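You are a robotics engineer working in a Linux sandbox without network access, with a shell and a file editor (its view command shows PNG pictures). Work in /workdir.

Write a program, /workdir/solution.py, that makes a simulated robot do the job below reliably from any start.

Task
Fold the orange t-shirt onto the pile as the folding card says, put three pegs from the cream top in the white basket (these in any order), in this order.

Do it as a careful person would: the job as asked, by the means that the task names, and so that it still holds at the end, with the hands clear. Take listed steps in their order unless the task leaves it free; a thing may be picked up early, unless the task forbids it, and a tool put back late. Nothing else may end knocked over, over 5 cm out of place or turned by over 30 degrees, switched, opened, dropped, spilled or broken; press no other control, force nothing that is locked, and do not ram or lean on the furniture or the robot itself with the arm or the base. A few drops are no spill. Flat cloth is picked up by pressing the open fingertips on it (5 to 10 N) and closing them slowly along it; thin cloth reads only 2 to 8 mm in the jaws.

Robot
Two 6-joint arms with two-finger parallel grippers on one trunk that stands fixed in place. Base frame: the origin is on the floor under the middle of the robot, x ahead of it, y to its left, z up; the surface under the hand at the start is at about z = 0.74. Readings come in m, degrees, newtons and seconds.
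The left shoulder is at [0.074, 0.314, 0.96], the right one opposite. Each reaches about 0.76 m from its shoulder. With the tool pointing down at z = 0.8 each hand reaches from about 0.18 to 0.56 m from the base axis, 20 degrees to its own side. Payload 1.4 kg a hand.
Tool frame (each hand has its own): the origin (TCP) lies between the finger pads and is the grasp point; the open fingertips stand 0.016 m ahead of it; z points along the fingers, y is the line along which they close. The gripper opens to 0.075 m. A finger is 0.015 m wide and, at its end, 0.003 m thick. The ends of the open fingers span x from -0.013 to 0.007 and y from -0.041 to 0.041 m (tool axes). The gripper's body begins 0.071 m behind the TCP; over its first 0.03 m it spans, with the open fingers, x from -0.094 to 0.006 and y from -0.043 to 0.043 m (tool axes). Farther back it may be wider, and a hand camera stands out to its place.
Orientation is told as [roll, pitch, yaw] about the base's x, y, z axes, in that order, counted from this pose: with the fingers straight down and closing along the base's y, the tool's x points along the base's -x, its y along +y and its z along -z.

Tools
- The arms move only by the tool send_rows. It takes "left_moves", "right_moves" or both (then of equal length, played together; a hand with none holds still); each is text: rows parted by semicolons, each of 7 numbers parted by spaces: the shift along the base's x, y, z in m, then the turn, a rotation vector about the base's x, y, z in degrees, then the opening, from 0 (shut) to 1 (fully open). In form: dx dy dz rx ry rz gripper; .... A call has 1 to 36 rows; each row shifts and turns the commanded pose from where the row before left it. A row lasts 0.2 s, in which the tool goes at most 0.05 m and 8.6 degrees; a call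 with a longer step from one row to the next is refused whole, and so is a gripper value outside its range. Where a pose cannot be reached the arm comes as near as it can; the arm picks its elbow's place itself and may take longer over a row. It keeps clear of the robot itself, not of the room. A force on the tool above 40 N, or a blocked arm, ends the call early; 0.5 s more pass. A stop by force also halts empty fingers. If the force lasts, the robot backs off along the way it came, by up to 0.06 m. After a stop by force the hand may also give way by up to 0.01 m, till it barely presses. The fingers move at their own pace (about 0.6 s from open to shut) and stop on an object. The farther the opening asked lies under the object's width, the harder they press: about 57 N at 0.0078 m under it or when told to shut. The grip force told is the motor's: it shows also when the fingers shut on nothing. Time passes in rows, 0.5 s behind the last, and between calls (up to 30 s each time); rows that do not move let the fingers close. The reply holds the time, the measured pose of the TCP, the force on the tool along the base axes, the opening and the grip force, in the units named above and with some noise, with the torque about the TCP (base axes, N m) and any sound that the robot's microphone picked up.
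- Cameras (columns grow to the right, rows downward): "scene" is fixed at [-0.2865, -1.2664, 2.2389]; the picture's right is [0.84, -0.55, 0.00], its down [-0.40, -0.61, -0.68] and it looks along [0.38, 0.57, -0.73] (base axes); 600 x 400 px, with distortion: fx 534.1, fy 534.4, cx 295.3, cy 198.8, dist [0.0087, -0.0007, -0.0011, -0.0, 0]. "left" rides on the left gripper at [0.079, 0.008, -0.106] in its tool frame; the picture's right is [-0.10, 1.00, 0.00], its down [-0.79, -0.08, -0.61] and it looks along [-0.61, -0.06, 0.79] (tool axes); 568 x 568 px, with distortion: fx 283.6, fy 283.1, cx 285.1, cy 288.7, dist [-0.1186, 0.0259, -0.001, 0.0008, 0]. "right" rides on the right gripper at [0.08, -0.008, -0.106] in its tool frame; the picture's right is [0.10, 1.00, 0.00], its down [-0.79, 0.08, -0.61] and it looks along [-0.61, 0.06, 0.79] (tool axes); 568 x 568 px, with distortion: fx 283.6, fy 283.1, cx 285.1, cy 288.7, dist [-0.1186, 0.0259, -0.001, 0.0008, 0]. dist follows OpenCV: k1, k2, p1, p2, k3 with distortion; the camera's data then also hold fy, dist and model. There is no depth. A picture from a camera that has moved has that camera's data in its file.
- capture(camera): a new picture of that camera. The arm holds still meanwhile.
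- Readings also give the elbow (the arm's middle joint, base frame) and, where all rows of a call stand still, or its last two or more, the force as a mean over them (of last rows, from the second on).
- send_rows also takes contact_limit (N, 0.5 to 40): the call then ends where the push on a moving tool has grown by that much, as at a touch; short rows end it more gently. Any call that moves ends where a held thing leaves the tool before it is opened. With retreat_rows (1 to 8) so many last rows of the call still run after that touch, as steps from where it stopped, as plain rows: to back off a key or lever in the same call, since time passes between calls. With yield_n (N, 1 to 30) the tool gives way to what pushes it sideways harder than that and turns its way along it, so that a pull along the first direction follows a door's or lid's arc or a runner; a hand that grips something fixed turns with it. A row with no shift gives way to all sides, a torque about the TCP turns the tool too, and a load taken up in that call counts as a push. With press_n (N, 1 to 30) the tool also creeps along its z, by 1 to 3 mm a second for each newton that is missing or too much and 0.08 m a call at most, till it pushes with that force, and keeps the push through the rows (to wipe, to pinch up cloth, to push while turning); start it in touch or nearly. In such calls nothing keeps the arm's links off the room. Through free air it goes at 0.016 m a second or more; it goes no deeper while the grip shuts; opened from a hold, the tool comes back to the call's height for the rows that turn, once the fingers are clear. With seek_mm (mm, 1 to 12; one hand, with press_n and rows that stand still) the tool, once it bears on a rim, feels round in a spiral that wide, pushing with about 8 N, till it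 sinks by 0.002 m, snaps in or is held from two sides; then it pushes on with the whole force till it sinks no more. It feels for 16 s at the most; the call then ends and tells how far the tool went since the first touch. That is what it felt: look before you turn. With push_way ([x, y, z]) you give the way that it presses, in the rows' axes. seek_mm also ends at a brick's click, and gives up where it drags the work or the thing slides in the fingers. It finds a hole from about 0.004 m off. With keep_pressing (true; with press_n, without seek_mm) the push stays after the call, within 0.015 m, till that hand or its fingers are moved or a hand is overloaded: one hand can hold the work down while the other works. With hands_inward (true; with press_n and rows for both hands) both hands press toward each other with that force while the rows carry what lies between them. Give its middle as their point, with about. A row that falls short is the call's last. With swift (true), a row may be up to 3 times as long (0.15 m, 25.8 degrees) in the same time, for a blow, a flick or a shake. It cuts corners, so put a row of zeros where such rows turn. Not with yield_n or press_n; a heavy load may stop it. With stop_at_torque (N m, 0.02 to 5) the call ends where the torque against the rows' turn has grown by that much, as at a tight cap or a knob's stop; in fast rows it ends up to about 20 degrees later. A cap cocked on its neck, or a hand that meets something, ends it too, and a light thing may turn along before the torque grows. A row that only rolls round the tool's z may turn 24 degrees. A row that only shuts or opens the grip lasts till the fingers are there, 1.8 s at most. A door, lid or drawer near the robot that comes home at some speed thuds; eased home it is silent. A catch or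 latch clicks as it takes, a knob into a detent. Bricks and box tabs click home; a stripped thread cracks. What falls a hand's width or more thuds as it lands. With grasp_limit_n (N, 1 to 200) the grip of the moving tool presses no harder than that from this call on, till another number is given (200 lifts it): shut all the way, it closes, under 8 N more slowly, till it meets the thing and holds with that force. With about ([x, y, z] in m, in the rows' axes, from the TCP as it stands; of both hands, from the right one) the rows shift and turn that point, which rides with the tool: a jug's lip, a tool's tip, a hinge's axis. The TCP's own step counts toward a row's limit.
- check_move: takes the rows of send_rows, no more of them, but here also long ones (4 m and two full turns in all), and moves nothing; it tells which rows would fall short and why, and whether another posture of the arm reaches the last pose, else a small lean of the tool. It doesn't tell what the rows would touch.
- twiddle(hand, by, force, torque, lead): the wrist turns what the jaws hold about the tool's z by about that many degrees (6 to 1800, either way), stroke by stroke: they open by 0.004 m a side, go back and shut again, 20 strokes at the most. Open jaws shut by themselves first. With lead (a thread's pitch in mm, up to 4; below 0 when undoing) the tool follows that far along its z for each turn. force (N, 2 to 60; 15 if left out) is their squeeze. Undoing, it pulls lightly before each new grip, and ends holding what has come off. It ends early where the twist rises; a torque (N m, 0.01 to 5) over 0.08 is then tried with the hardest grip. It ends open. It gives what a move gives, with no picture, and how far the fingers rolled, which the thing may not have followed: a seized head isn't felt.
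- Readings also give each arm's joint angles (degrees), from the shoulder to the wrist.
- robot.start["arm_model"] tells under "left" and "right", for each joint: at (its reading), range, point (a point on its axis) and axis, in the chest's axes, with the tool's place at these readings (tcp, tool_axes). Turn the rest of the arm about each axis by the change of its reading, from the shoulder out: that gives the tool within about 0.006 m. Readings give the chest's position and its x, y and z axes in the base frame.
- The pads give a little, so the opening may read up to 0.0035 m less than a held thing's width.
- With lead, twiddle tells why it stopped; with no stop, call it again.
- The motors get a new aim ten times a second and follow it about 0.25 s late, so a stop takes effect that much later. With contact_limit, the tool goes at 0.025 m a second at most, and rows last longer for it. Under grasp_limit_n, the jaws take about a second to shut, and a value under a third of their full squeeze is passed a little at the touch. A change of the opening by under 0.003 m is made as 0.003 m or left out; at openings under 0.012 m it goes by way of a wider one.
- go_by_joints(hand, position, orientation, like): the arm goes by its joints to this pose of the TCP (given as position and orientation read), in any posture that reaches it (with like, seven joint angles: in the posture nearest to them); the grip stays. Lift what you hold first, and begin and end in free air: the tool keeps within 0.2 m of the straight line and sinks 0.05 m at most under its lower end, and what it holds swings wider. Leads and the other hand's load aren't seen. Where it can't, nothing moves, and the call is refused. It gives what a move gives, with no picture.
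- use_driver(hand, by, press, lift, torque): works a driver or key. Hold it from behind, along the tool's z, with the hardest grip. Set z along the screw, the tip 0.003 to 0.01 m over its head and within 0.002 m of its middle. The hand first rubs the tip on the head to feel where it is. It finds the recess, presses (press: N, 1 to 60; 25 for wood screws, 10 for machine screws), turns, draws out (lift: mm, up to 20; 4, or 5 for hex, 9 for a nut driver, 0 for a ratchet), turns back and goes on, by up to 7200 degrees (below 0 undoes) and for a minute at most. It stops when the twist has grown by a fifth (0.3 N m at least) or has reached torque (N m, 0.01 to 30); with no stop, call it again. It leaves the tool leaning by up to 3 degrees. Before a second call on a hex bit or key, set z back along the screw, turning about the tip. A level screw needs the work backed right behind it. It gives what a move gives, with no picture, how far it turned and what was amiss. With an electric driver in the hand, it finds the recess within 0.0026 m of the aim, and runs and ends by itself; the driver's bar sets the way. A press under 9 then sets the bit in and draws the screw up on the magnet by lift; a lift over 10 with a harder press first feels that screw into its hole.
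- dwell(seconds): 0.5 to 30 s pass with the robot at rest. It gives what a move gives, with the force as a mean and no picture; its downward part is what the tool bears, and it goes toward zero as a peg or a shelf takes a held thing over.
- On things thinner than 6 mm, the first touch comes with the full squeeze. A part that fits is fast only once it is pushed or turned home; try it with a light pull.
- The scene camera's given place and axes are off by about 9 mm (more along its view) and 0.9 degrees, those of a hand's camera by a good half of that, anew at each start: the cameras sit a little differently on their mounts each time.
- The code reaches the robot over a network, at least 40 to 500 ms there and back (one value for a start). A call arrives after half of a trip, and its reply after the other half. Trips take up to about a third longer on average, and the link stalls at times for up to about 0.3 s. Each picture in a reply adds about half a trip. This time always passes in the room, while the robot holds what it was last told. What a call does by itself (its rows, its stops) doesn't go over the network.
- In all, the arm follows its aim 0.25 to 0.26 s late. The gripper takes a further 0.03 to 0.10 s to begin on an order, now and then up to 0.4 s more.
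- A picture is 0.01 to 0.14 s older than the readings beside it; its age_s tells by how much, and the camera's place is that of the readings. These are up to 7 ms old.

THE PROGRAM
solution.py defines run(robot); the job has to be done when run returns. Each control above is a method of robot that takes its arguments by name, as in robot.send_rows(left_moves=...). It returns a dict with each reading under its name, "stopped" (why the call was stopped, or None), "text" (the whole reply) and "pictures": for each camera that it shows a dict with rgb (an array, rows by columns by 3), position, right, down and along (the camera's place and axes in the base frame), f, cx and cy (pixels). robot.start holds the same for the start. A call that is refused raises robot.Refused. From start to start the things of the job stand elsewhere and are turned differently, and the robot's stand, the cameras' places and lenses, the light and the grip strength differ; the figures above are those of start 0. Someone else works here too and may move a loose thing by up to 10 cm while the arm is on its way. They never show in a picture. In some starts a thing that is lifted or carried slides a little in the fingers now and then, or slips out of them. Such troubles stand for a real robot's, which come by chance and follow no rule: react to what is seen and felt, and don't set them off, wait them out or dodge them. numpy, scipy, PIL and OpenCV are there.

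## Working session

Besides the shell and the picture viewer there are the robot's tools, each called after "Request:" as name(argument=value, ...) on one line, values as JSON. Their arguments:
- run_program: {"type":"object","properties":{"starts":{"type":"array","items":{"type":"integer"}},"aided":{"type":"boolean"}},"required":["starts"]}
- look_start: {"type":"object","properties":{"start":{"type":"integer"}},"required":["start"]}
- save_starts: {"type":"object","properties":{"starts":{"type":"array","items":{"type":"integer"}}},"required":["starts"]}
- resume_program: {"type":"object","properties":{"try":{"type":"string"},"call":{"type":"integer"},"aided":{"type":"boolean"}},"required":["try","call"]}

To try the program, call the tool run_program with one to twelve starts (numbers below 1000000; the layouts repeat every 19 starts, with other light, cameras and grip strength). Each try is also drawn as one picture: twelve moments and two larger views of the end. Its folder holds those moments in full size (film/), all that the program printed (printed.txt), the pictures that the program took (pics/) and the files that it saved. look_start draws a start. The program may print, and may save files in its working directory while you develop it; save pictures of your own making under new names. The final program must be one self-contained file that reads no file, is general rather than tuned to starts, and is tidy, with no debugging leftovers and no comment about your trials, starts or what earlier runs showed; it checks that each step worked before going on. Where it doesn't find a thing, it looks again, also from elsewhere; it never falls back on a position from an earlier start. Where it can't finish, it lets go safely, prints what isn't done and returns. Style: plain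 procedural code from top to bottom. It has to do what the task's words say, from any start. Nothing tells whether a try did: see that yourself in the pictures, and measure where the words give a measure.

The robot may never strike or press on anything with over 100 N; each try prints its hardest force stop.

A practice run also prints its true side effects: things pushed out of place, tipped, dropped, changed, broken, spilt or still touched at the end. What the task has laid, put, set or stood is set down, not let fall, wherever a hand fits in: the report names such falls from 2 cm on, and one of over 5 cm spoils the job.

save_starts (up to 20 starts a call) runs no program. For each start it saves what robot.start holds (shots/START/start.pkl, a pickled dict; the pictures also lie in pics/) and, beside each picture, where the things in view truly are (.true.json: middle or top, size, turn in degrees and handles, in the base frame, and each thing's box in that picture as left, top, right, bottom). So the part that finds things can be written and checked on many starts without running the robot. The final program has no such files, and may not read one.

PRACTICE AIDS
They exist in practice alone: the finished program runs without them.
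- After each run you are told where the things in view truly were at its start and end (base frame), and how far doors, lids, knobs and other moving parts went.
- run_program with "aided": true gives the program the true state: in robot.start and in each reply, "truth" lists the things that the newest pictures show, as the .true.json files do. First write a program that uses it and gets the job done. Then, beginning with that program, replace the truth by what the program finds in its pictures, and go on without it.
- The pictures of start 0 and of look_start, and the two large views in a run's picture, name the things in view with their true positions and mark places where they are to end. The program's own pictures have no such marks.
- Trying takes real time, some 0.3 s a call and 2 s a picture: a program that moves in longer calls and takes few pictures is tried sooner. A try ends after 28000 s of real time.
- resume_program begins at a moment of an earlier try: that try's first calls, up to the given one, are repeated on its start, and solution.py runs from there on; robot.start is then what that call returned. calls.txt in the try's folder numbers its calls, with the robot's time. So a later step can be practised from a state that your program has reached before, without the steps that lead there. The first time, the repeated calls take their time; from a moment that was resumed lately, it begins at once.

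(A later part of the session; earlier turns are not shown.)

View /workdir/v/a.png

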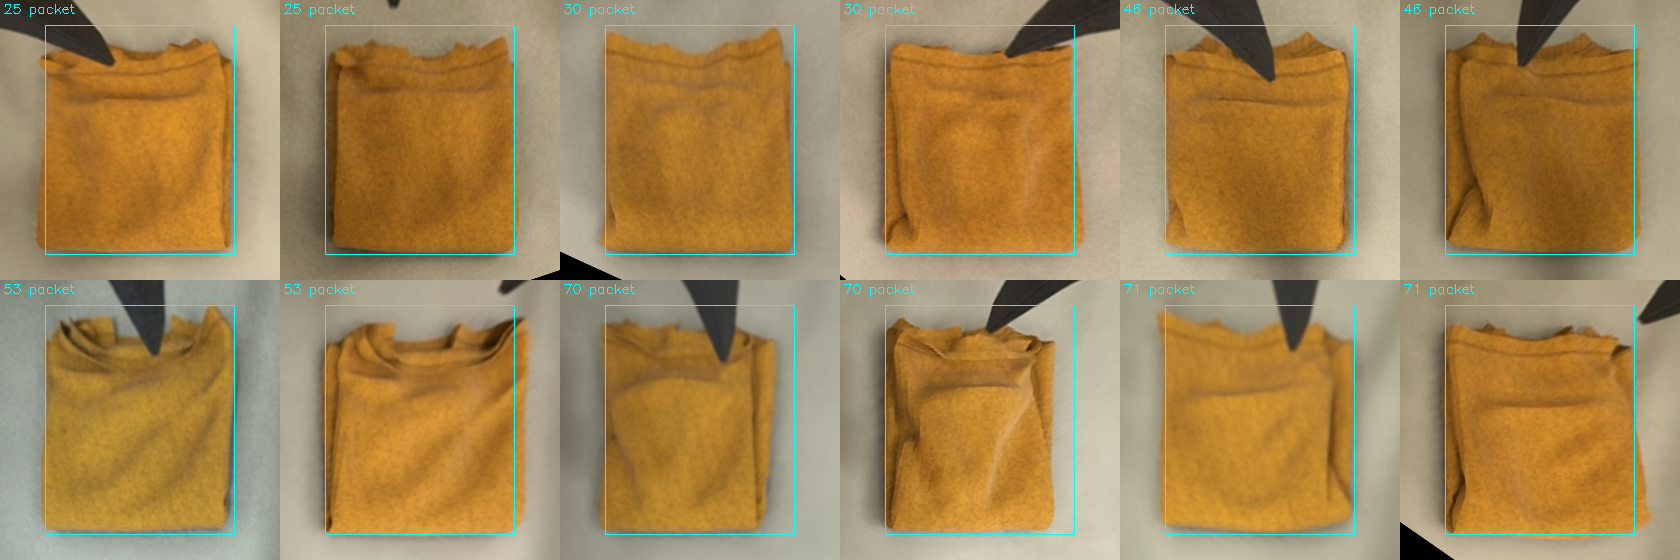

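```bash
cd /workdir && wc -l core.py consts.py cloth.py see.py fold.py half.py xfer.py pegs.py exp.py dev.py && cat core.py consts.py
```

```text
   552 core.py
    24 consts.py
   306 cloth.py
    85 see.py
   178 fold.py
   160 half.py
   273 xfer.py
   242 pegs.py
    29 exp.py
   113 dev.py
  1962 total
import cv2
import numpy as np
from scipy.spatial.transform import Rotation

HANDS = ("left", "right")
SIDE = {"left": 1.0, "right": -1.0}
TABLE = 0.74
CLOTH = TABLE + 0.002
TIP = 0.016
FULL_OPEN = 0.075
FAST = 0.04
DOWN = np.diag([-1.0, 1.0, -1.0])
UP = np.array([0.0, 0.0, 1.0])
JOINTS = [0, 1, 3, 4, 5, 6]
WRIST_SAG = 0.021
SQUARE_ARM = np.radians([0, 0, 90, 90, 90, 0])
STIFFNESS = np.array([80.0, 80.0, 80.0, 10.0, 10.0, 10.0])
FRICTION = np.radians([0.2, 0.85, 0.6, 0.7, 0.4, 0.8])

# Four corners of the gripper's body and its camera, in the tool's axes, and where each meets the robot's platform.
HAND_CORNERS = np.array([[0, 0.055, -0.071], [0, -0.055, -0.071], [-0.094, 0.055, -0.071], [-0.094, -0.055, -0.071],
                         [0.079, 0, -0.106]])
PLATFORM_FRONT = np.array([0.172, 0.172, 0.172, 0.172, 0.192])
PLATFORM_TOP = np.array([0.93, 0.93, 0.93, 0.93, 0.885])

# Half the outline of the flat t-shirt: u from the hem to the collar, v from its middle line.
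HALF_OUTLINE = np.array([[0.0, 0.1665], [0.261, 0.1651], [0.2446, 0.2013], [0.3407, 0.2561], [0.3974, 0.1521],
                         [0.4312, 0.066], [0.4423, 0.0527], [0.4308, 0.032], [0.4266, 0.0]])
OUTLINE = np.vstack([HALF_OUTLINE, (HALF_OUTLINE * [1, -1])[-2::-1]])


class Trouble(Exception):
    """A step could not be done."""


# ---------------------------------------------------------------- geometry

def turn(vector):
    return cv2.Rodrigues(np.asarray(vector, float))[0]


def turn_vector(matrix):
    return Rotation.from_matrix(matrix).as_rotvec()


def unit(vector):
    return np.asarray(vector, float) / max(np.linalg.norm(vector), 1e-9)


def heading(angle):
    return np.array([np.cos(angle), np.sin(angle)])


def bearing(vector):
    return np.arctan2(vector[1], vector[0])


def wrap(angle, period=2 * np.pi):
    return (angle + period / 2) % period - period / 2


def at(xy, z):
    return np.array([xy[0], xy[1], z])


def to_world(frame, points):
    """frame is (x, y, angle) on the table."""
    c, s = heading(frame[2])
    return np.asarray(points, float) @ np.array([[c, s], [-s, c]]) + frame[:2]


def to_frame(frame, points):
    c, s = heading(frame[2])
    return (np.asarray(points, float)[..., :2] - frame[:2]) @ np.array([[c, -s], [s, c]])


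def tool_axes(yaw, lean=0.0, roll=0.0):
    """Fingers down, turned by yaw, their tips swung ahead by lean and to the left by roll."""
    return turn([0, 0, yaw]) @ turn([roll, 0, 0]) @ turn([0, -lean, 0]) @ DOWN


# ---------------------------------------------------------------- the arms

def forward(arm, q):
    """TCP, tool axes, and the joints' points and axes at the joint angles q."""
    axes, shift, points, directions = np.eye(3), np.zeros(3), [], []
    for point, axis, angle in zip(arm["points"], arm["axes"], q - arm["at"]):
        points.append(axes @ point + shift)
        directions.append(axes @ axis)
        axes = axes @ turn(axis * angle)
        shift = points[-1] - axes @ point
    return axes @ arm["tcp"] + shift, axes @ arm["tool"], np.array(points), np.array(directions)


def true_forward(arm, q):
    """As forward, from the joints' readings, with the calibrated offsets, the wrist's sag and the arm's true stand."""
    q = q + arm["offsets"]
    q[3] -= WRIST_SAG * np.sin(np.sum((q - SQUARE_ARM)[1:4]))
    tcp, tool, points, directions = forward(arm, q)
    tilt, foot = turn(arm["stand"][:3]), arm["points"][0]
    shift = foot - tilt @ foot + arm["stand"][3:]
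    return tilt @ tcp + shift, tilt @ tool, points @ tilt.T + shift, directions @ tilt.T


def inverse(arm, tip, axes):
    """Joint readings that truly put the fingertips there, and how much room they leave (below 0: out of reach)."""
    tcp, tool, points, directions = arm["square"]
    untilt = turn(-arm["stand"][:3])
    tip, axes = points[0] + untilt @ (tip - arm["stand"][3:] - points[0]), untilt @ axes
    wrist0 = at(points[5], points[4][2])
    wrist = tip - TIP * axes[:, 2] - axes @ tool.T @ (tcp - wrist0)
    swing = bearing(wrist - points[0])
    m = turn([0, 0, -swing]) @ axes @ tool.T
    pitch, side, roll = np.arctan2(m[0, 2], m[2, 2]), -np.arcsin(np.clip(m[1, 2], -1, 1)), np.arctan2(m[1, 0], m[1, 1])
    link = points[3][2] - wrist0[2]
    out = np.linalg.norm((wrist - points[0])[:2]) + link * np.sin(pitch) - (points[1][0] - points[0][0])
    rise = wrist[2] + link * np.cos(pitch) - points[1][2]
    upper, fore = points[2] - points[1], points[3] - points[2]
    a, b, span = np.linalg.norm(upper), np.linalg.norm(fore), np.hypot(out, rise)
    bend = np.arccos(np.clip((span ** 2 - a * a - b * b) / (2 * a * b), -1, 1))
    shoulder = np.arctan2(out, rise) - np.arctan2(b * np.sin(bend), a + b * np.cos(bend))
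    elbow = bend - np.arctan2(fore[0], fore[2])
    change = np.array([swing * directions[0][2], shoulder, elbow, pitch + WRIST_SAG * np.sin(pitch) - shoulder - elbow,
                       side * directions[4][0], roll * directions[5][2]])
    q = SQUARE_ARM + change - arm["offsets"]
    room = min(np.min(q - arm["range"][:, 0]), np.min(arm["range"][:, 1] - q), 2.8 * (a + b - span))
    return q, room


def make_arm(start, hand):
    model, chest = start["arm_model"][hand], np.array(start["chest position"])
    arm = {"at": np.radians(model["at"])[JOINTS], "range": np.radians(model["range"])[JOINTS],
           "points": np.array(model["point"])[JOINTS] + chest,
           "axes": np.array([unit(model["axis"][j]) for j in JOINTS]), "tcp": np.array(model["tcp"]) + chest,
           "tool": Rotation.from_matrix(np.array(model["tool_axes"]).T).as_matrix(),
           "offsets": np.zeros(6), "mount": np.zeros(6), "stand": np.zeros(6), "astray": False,
           "grip": min(1.0, start[hand + "_width"] / FULL_OPEN)}
    arm["square"] = forward(arm, SQUARE_ARM)
    arm["base"] = arm["points"][0][:2]
    take_reading(arm, start, hand)
    return arm


def take_reading(arm, reply, hand):
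    """Makes the measured pose the commanded one."""
    arm.update(command=read_pose(reply, hand), aim=read_joints(reply, hand), drag=np.zeros(6), trim=np.zeros(3))


def read_pose(reply, hand):
    axes = Rotation.from_euler("xyz", reply[hand + "_orientation"], degrees=True).as_matrix() @ DOWN
    return np.array(reply[hand + "_position"]), axes


def read_joints(reply, hand):
    return np.radians(reply[hand + "_joint angles"])[JOINTS]


def true_pose(job, hand):
    """Where the fingertips and the tool's axes truly are."""
    tcp, axes = true_forward(job[hand], read_joints(job["reply"], hand))[:2]
    return tcp + TIP * axes[:, 2], axes


def body_gap(job, hand, tip, axes):
    """How far the gripper and its camera stay in front of the robot's own platform."""
    tcp, tool = forward(job[hand], inverse(job[hand], tip, axes)[0])[:2]
    points = tcp + HAND_CORNERS @ tool.T
    return np.min(np.maximum(points[:, 0] - PLATFORM_FRONT, points[:, 2] - PLATFORM_TOP))


def reaches(job, hand, tip, axes, margin=0.04):
    return inverse(job[hand], tip, axes)[1] > margin and body_gap(job, hand, tip, axes) > 0


def command_for(arm, tip, axes, push=0.0):
    """The next pose to command so that the fingertips get there and press down with this force.

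    It allows for the joints' springiness and for the friction that holds each joint back.
    """
    q = inverse(arm, tip + arm["trim"], axes)[0]
    tcp, tool, pivots, directions = forward(arm, q)
    q = q - push * np.cross(directions, tcp + TIP * tool[:, 2] - pivots)[:, 2] / STIFFNESS
    arm["drag"], arm["aim"] = np.clip(arm["drag"] + 4 * (q - arm["aim"]), -FRICTION, FRICTION), q
    return forward(arm, q + arm["drag"])[:2]


def row_text(rows):
    return "; ".join(" ".join(f"{value:.5f}" for value in row) for row in rows)


def play(job, paths, **options):
    """Sends a row for each (fingertips, axes, opening[, push]) of each hand's path; tells whether all were run."""
    commands = {hand: [job[hand]["command"] + (job[hand]["grip"],)]
                + [command_for(job[hand], tip, axes, *push) + (grip,) for tip, axes, grip, *push in path]
                for hand, path in paths.items()}
    rows = {hand: [] for hand in paths}
    for i in range(len(next(iter(paths.values())))):
        steps = {hand: np.r_[c[i + 1][0] - c[i][0], np.degrees(turn_vector(c[i + 1][1] @ c[i][1].T))]
                 for hand, c in commands.items()}
        parts = int(max(max(np.linalg.norm(s[:3]) / 0.049, np.linalg.norm(s[3:]) / 8.5) for s in steps.values())) + 1
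        for hand, step in steps.items():
            grips = np.linspace(commands[hand][i][2], commands[hand][i + 1][2], parts + 1)[1:]
            rows[hand] += [np.r_[step / parts, np.clip(grip, 0, 1)] for grip in grips]
    whole = True
    for first in range(0, len(next(iter(rows.values()))), 36):
        reply = job["robot"].send_rows(**{hand + "_moves": row_text(rows[hand][first:first + 36]) for hand in rows},
                                       **options)
        job["reply"] = reply
        astray = "approached as far" in reply["text"]
        whole = not reply["stopped"] and not astray
        if not whole:
            break
    for hand, path in paths.items():
        arm = job[hand]
        arm["command"], arm["grip"], arm["goal"] = commands[hand][-1][:2], path[-1][2], path[-1][:2]
        if not whole:
            take_reading(arm, reply, hand)
            arm["goal"], arm["astray"] = true_pose(job, hand), arm["astray"] or astray
    return whole


def find_commands(job, hands):
    """After a call that fell short, reckons the commanded poses anew from where the hands rest in free air."""
    for hand in hands:
        arm = job[hand]
        if arm["astray"]:
            say("astray", *miss(job, [hand]))
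            arm["aim"], arm["goal"], arm["astray"] = read_joints(job["reply"], hand), true_pose(job, hand), False
            arm["command"] = forward(arm, arm["aim"] + arm["drag"])[:2]


def carry(job, paths):
    """As play, but goes on from where a passing stop has left the hands."""
    for _ in range(3):
        if play(job, paths):
            return True
        if "blocked" in (job["reply"]["stopped"] or ""):
            break
        gaps = sum(np.linalg.norm([pose[0] - job[hand]["goal"][0] for pose in path], axis=1) for hand, path in paths.items())
        paths = {hand: path[int(gaps.argmin()):] for hand, path in paths.items()}
    return False


def shortfall(job, hand):
    return job[hand]["goal"][0] - true_pose(job, hand)[0]


def trim(job, hands, weights=1.0):
    """Adds to the coming commands what the soft joints have fallen short of the goal."""
    for hand in hands:
        job[hand]["trim"] = job[hand]["trim"] + np.clip(shortfall(job, hand) * weights, -0.015, 0.015)


def between(first, second, share):
    return (first[0] + share * (second[0] - first[0]),
            turn(share * turn_vector(second[1] @ first[1].T)) @ first[1], first[2] + share * (second[2] - first[2]))


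def lay_out(job, legs):
    """legs is a list of (speed in m a row, {hand: (fingertips, axes, opening)}); None keeps what was before."""
    hands = [hand for hand in HANDS if any(hand in goals for _, goals in legs)]
    now = {hand: job[hand]["goal"] + (job[hand]["grip"],) for hand in hands}
    paths = {hand: [] for hand in hands}
    for speed, goals in legs:
        then = {hand: tuple(old if new is None else new for old, new in zip(now[hand], goals.get(hand, now[hand])))
                for hand in hands}
        count = 1 + int(max(max(np.linalg.norm(then[hand][0] - now[hand][0]) / speed,
                                np.linalg.norm(turn_vector(then[hand][1] @ now[hand][1].T)) / 0.125) for hand in hands))
        for hand in hands:
            paths[hand] += [between(now[hand], then[hand], (i + 1) / count) for i in range(count)]
        now = then
    return paths


def move(job, *legs):
    paths = lay_out(job, legs)
    for hand in paths:
        job[hand]["trim"] = np.zeros(3)
    return carry(job, paths)


# ---------------------------------------------------------------- the cameras

def as_view(job, name, picture):
    view = dict(picture, name=name)
    view["given"] = (np.array(picture["position"], float),
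                     Rotation.from_matrix(np.array([picture["right"], picture["down"], picture["along"]]).T).as_matrix())
    if name in HANDS:
        tcp, axes = read_pose(job["reply"], name)
        view["q"] = read_joints(job["reply"], name)
        view["on_tool"] = (axes.T @ (view["given"][0] - tcp), axes.T @ view["given"][1])
    view["wobble"] = np.zeros(3)
    place_camera(job, view)
    return view


def place_camera(job, view):
    """Sets the view's true place and axes from the calibration."""
    if view["name"] in HANDS:
        arm = job[view["name"]]
        tcp, tool, points, directions = true_forward(arm, view["q"])
        view["place"] = tcp + tool @ (view["on_tool"][0] + arm["mount"][3:])
        view["axes"] = turn(view["wobble"]) @ tool @ turn(arm["mount"][:3]) @ view["on_tool"][1]
        view["chain"] = (tool, points, directions)
    else:
        view["place"] = view["given"][0] + job["scene_mount"][3:]
        view["axes"] = turn(job["scene_mount"][:3]) @ view["given"][1]


def look(job, name):
    return as_view(job, name, job["robot"].capture(camera=name)["pictures"][name])


def project(view, points):
    local = (np.asarray(points, float) - view["place"]) @ view["axes"]
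    depth = np.maximum(local[..., 2], 1e-3)
    x, y = local[..., 0] / depth, local[..., 1] / depth
    k1, k2, p1, p2, k3 = view.get("dist", np.zeros(5))
    r2 = np.minimum(x * x + y * y, 4.0)
    radial = 1 + r2 * (k1 + r2 * (k2 + r2 * k3))
    pixels = np.stack([view["f"] * (x * radial + 2 * p1 * x * y + p2 * (r2 + 2 * x * x)) + view["cx"],
                       view.get("fy", view["f"]) * (y * radial + p1 * (r2 + 2 * y * y) + 2 * p2 * x * y) + view["cy"]], -1)
    pixels[(local[..., 2] < 0.01) | (r2 >= 4.0)] = -1000
    return pixels


def sight_lines(view, pixels):
    """Directions of these pixels in the camera's own axes."""
    matrix = np.array([[view["f"], 0, view["cx"]], [0, view.get("fy", view["f"]), view["cy"]], [0, 0, 1]])
    flat = cv2.undistortPointsIter(np.asarray(pixels, float).reshape(-1, 1, 2), matrix,
                                   np.array(view.get("dist", np.zeros(5)), float), None, None, (3, 20, 1e-6))[:, 0]
    return np.c_[flat, np.ones(len(flat))]


def on_level(view, lines, z):
    rays = lines @ view["axes"].T
    return view["place"] + rays * ((z - view["place"][2]) / np.minimum(rays[:, 2], -0.02))[:, None]


def grid(frame, u_range, v_range, cell):
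    u, v = np.meshgrid(np.arange(*u_range, cell), np.arange(*v_range, cell), indexing="ij")
    return to_world(frame, np.stack([u, v], -1))


def sample(view, image, points, z):
    """What the image shows at these table points, taken to lie at the height z; 0 outside the picture."""
    pixels = project(view, np.dstack([points, np.full(points.shape[:2], z)])).astype(np.float32)
    return cv2.remap(image, pixels[..., 0], pixels[..., 1], cv2.INTER_LINEAR)


def smooth(view):
    if "smooth" not in view:
        view["smooth"] = cv2.GaussianBlur(view["rgb"].astype(np.float32), (0, 0), 0.7)
    return view["smooth"]


def orange_mask(view):
    r, g, b = np.moveaxis(smooth(view), -1, 0)
    mask = (r - b > 0.40 * (r + b + 12)) & (g > 0.45 * r) & (g < 0.95 * r) & (r > 45)
    return cv2.morphologyEx(mask.astype(np.uint8), cv2.MORPH_OPEN, np.ones((3, 3), np.uint8))


def bare_mask(view):
    """Light, nearly grey pixels: the table top and the like, but not the robot's dark parts."""
    r, g, b = np.moveaxis(smooth(view), -1, 0)
    return ((np.abs(r - b) < 0.3 * (r + b)) & (g > 0.55 * np.percentile(g[::4, ::4], 85))).astype(np.uint8)


def orange_edges(view, step=3):
    """Sight lines to the places where orange cloth borders on the light table, and to points just outside them."""
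    mask, image = orange_mask(view), smooth(view)
    contours = [c[::step, 0] for c in cv2.findContours(mask, cv2.RETR_LIST, cv2.CHAIN_APPROX_NONE)[0] if len(c) > 40]
    pixels = np.vstack(contours + [np.zeros((0, 2), int)])
    pixels = pixels[np.all((pixels > 6) & (pixels < np.array(mask.shape[::-1]) - 7), axis=1)]
    if len(pixels) == 0:
        return np.zeros((0, 3)), np.zeros((0, 3))
    soft = cv2.GaussianBlur(mask.astype(np.float32), (0, 0), 1.5)
    outward = -np.stack([cv2.Sobel(soft, cv2.CV_32F, *d)[pixels[:, 1], pixels[:, 0]] for d in ((1, 0), (0, 1))], 1)
    outward /= np.linalg.norm(outward, axis=1)[:, None] + 1e-9
    across = (pixels[:, None] + outward[:, None] * np.arange(-4, 5.1, 0.5)[None, :, None]).astype(np.float32)
    profile = cv2.remap(image, across[..., 0], across[..., 1], cv2.INTER_LINEAR)
    inside, outside = profile[:, :2].mean(1), profile[:, -2:].mean(1)
    clear = (outside[:, 1] > 0.75 * inside[:, 1]) & (outside[:, 2] > inside[:, 2] + 25)
    blue = (profile[..., 2] - inside[:, 2:]) / np.maximum(outside[:, 2:] - inside[:, 2:], 1)
    edge = pixels + outward * (0.5 * np.clip(1 - blue, 0, 1).sum(1) - 4.25)[:, None]
    along = outward[:, ::-1] * [1, -1]
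    return sight_lines(view, edge)[clear], sight_lines(view, edge + along)[clear]


def edges_on_table(view, low=CLOTH, high=CLOTH):
    """The cloth's edge as points with their outward normals: low where it faces the camera, else high."""
    if "edges" not in view:
        view["edges"] = orange_edges(view)
    points, beside = (on_level(view, lines, low) for lines in view["edges"])
    along = (beside - points)[:, :2]
    normals = along[:, ::-1] * [1, -1] / (np.linalg.norm(along, axis=1)[:, None] + 1e-9)
    facing = (normals * (view["place"] - points)[:, :2]).sum(1) > 0
    return on_level(view, view["edges"][0], np.where(facing, low, high)), normals


def match_outline(frame, outline, points, normals, used=None):
    """For each edge point: its distance outside the nearest side that faces its way, that side's normal, and the gap."""
    corners = to_world(frame, outline)
    sides = np.roll(corners, -1, 0) - corners
    lengths = np.linalg.norm(sides, axis=1)
    facing = sides[:, ::-1] * [-1, 1] / lengths[:, None]
    offset = points[:, None, :2] - corners
    share = np.clip((offset * sides).sum(-1) / lengths ** 2, 0, 1)
    gap = np.linalg.norm(offset - share[..., None] * sides, axis=-1) + (normals @ facing.T < 0.75)
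    if used is not None:
        gap[:, ~used] += 1
    side, each = gap.argmin(1), np.arange(len(points))
    return (offset[each, side] * facing[side]).sum(1), facing[side], gap[each, side]


def rectangle(length, width):
    return np.array([[-1, 1], [1, 1], [1, -1], [-1, -1]]) * [length / 2, width / 2]


def orange_votes(view):
    return orange_mask(view).astype(np.float32) - bare_mask(view)


def find_shape(views, votes_in, outline, angles, z, apart_from=None):
    """The frame in which this outline has most votes for it inside and most against it around, and its score up to 1."""
    cell, origin = 0.008, np.array([-0.2, -1.3, 0.0])
    points = grid(origin, (0, 1.5), (0, 2.4), cell)
    votes = np.clip(sum(sample(view, votes_in(view), points, z) for view in views), -1, 1)
    if apart_from is not None:
        cv2.fillPoly(votes, [np.round((apart_from - origin[:2])[:, ::-1] / cell).astype(np.int32)], -1.0)
    middle, best = (outline.min(0) + outline.max(0)) / 2, (-np.inf, None)
    for angle in np.radians(angles):
        shape = np.zeros((85, 85), np.float32)
        corners = to_world(np.array([0, 0, angle]), outline - middle) / cell + 42
        cv2.fillPoly(shape, [np.round(corners[:, ::-1]).astype(np.int32)], 1.0)
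        rim = cv2.dilate(shape, np.ones((7, 7), np.uint8)) - shape
        score = cv2.matchTemplate(votes, shape - rim, cv2.TM_CCORR) / (shape.sum() + rim.sum())
        i, j = np.unravel_index(score.argmax(), score.shape)
        if score[i, j] > best[0]:
            centre = origin[:2] + (np.array([i, j]) + 42) * cell
            best = (score[i, j], np.r_[centre - middle[0] * heading(angle), angle])
    return best[1], best[0]


def calibrate(job, views, shirt, touches=()):
    """Fits the shirt's frame, the joints' offsets and the cameras' mounts so that all views show the shirt's outline,
    and so that the fingertips lie on it at the touches (hand, joint readings).

    Returns the frame and, for each view, how many edge points agree with it.
    """
    arm_spread = np.r_[np.radians([0.8, 1.2, 1.6, 2.8, 2.3, 1.8]), [0.006] * 3, [0.003] * 3,
                       0.009, 0.007, 0.0001, 0.006, 0.005, 0.004]
    spread = np.r_[0.05, 0.05, 0.1, [0.016] * 3, [0.012] * 3, arm_spread, arm_spread, [0.003] * 3 * len(views)]
    first = {"left": 9, "right": 27}
    x = np.concatenate([np.zeros(3), job["scene_mount"]] + [job[hand][key] for hand in HANDS for key in ("offsets", "mount", "stand")]
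                       + [view["wobble"] for view in views])
    for scale in (40, 40, 30, 30, 20, 20, 14, 10, 7, 5, 3.5, 2.5, 2, 1.5, 1.5):
        normal, pull, agreeing = np.diag(spread ** -2.0), -x / spread ** 2, []
        frame = shirt + x[:3]
        for k, view in enumerate(views):
            place_camera(job, view)
            points, normals = edges_on_table(view)
            error, facing, gap = match_outline(frame, OUTLINE, points, normals)
            rays = points - view["place"]
            distance = np.linalg.norm(rays, axis=1)
            pixel = distance ** 2 / -rays[:, 2] / view["f"]
            push = np.c_[facing, -(facing * rays[:, :2]).sum(1) / rays[:, 2]]
            slope = np.zeros((len(points), len(x)))
            lever = points[:, :2] - frame[:2]
            slope[:, :3] = -np.c_[facing, lever[:, 0] * facing[:, 1] - lever[:, 1] * facing[:, 0]]
            swing = np.cross(rays, push)
            if view["name"] in HANDS:
                tool, pivots, directions = view["chain"]
                by_joint = (np.cross(points[:, None] - pivots, push[:, None]) * directions).sum(-1)
                i = first[view["name"]]
                slope[:, i:i + 18] = np.c_[by_joint, swing @ tool, push @ tool, np.cross(points - pivots[0], push), push]
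                slope[:, 45 + 3 * k:48 + 3 * k] = swing
            else:
                slope[:, 3:9] = np.c_[swing, push]
            near = pixel * (scale if view["name"] in HANDS else max(0.3 * scale, 1.0))
            weight = (distance < 2.5) / (1 + (gap / near) ** 2) ** 2 / (2 * pixel + 1.5 * near) ** 2
            normal += slope.T @ (slope * weight[:, None])
            pull -= slope.T @ (error * weight)
            agreeing.append(int((gap < near).sum()))
        for hand, q in touches:
            tcp, tool, pivots, directions = true_forward(job[hand], q)
            tip, slope = tcp + TIP * tool[:, 2], np.zeros(len(x))
            slope[first[hand]:first[hand] + 18] = np.r_[np.cross(directions, tip - pivots)[:, 2], np.zeros(6),
                                                        np.cross(tip - pivots[0], UP), UP]
            normal += np.outer(slope, slope) / 0.0005 ** 2
            pull -= slope * (tip[2] - CLOTH) / 0.0005 ** 2
        x += np.linalg.solve(normal, pull)
        job["scene_mount"] = x[3:9].copy()
        for hand, i in first.items():
            job[hand]["offsets"], job[hand]["mount"], job[hand]["stand"] = x[i:i + 18].reshape(3, 6).copy()
        for k, view in enumerate(views):
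            view["wobble"] = x[45 + 3 * k:48 + 3 * k].copy()
    for view in views:
        place_camera(job, view)
    for hand in HANDS:
        job[hand]["goal"] = true_pose(job, hand)
    return shirt + x[:3], agreeing


def within_reach(job, hand, tip, axes, most_lean=0.6):
    """The pose leaned away from the arm's base as far as needed, and shifted or turned if that is not enough."""
    outward = at(unit(tip[:2] - job[hand]["base"]), 0)
    for back in (0, 0.01, 0.02, 0.03, 0.045, 0.06, 0.08, 0.11, 0.15, 0.2, 0.3):
        for lean in np.arange(0, most_lean + 1e-6, 0.02):
            place, leaned = tip - back * outward, turn(lean * np.cross(outward, UP)) @ axes
            if inverse(job[hand], place, leaned)[1] > 0.07:
                while body_gap(job, hand, place, leaned) < 0:
                    place = place + [0.002, 0, 0]
                return place, leaned
    q = np.clip(inverse(job[hand], tip, axes)[0], *(job[hand]["range"] + [0.06, -0.06]).T)
    tcp, axes = true_forward(job[hand], q)[:2]
    return tcp + TIP * axes[:, 2], axes


def travel(job, goals):
    """Swings the hands through free air to (fingertips, axes, opening), each joint turning evenly."""
    ends = {hand: np.array([inverse(job[hand], *pose[:2])[0] for pose in (job[hand]["goal"], goal)])
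            for hand, goal in goals.items()}
    count = 2 + int(max(np.max(np.abs(last - first) * [12, 10, 10, 8, 8, 7]) for first, last in ends.values()))
    paths = {}
    for hand, (first, last) in ends.items():
        poses = [true_forward(job[hand], q)[:2] for q in np.linspace(first, last, count)[1:]]
        lowest = min(job[hand]["goal"][0][2], goals[hand][0][2])
        tips = [tcp + TIP * axes[:, 2] for tcp, axes in poses]
        paths[hand] = [within_reach(job, hand, at(tip, max(tip[2], lowest)), axes) + (goals[hand][2],)
                       for tip, (_, axes) in zip(tips, poses)] + [goals[hand]]
        job[hand]["trim"] = np.zeros(3)
    if not carry(job, paths):
        return False
    find_commands(job, goals)
    return True


def visit(job, poses, grip=1.0):
    """Takes the hands to (fingertips, yaw, lean) and returns their pictures."""
    if move(job, (FAST, {hand: within_reach(job, hand, np.array(tip), tool_axes(yaw, lean)) + (grip,)
                         for hand, (tip, yaw, lean) in poses.items()}), (FAST, {})):
        find_commands(job, poses)
    return [look(job, hand) for hand in poses]


def begin(robot):
    job = {"robot": robot, "reply": robot.start, "scene_mount": np.zeros(6), "tried": []}
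    for hand in HANDS:
        job[hand] = make_arm(robot.start, hand)
        job[hand]["goal"] = true_pose(job, hand)
    return job

MIDDLE = np.array([0.22, 0.0])
HALF_WIDTH = 0.09
HALF_STRIP = np.vstack([[[0.0, 0.085], [0.42, 0.096]], HALF_OUTLINE[5:]])
STRIP = np.vstack([HALF_STRIP, (HALF_STRIP * [1, -1])[-2::-1]])
NECK = HALF_OUTLINE[-1]
PACKET = np.array([[-0.11, 0.094], [0.11, 0.094], [0.11, -0.094], [-0.11, -0.094]])
CENTRE = np.zeros(2)
PILE = np.array([[-0.1145, 0.0945], [0.1145, 0.0945], [0.1145, -0.0945], [-0.1145, -0.0945]])
PILE_TOP = TABLE + 0.042
STRIP_HEIGHTS = (TABLE + 0.004, TABLE + 0.006)
PACKET_HEIGHTS = (TABLE + 0.007, TABLE + 0.016)
PILE_HEIGHTS = (TABLE + 0.010, TABLE + 0.032)
PINCH = 0.036
PINCH_FORCE = 7.0
SLIDE_FORCE = 4.5
THINNEST = 0.0012
LANE = 0.06
BASKET = np.array([[-0.0975, 0.1075], [0.0975, 0.1075], [0.0975, -0.1075], [-0.0975, -0.1075]])
BASKET_FLOOR = TABLE + 0.004
BASKET_RIM = TABLE + 0.05
PEG = np.array([0.036, 0.0085])
PEG_OPENING = 0.042
VAR = {}
```

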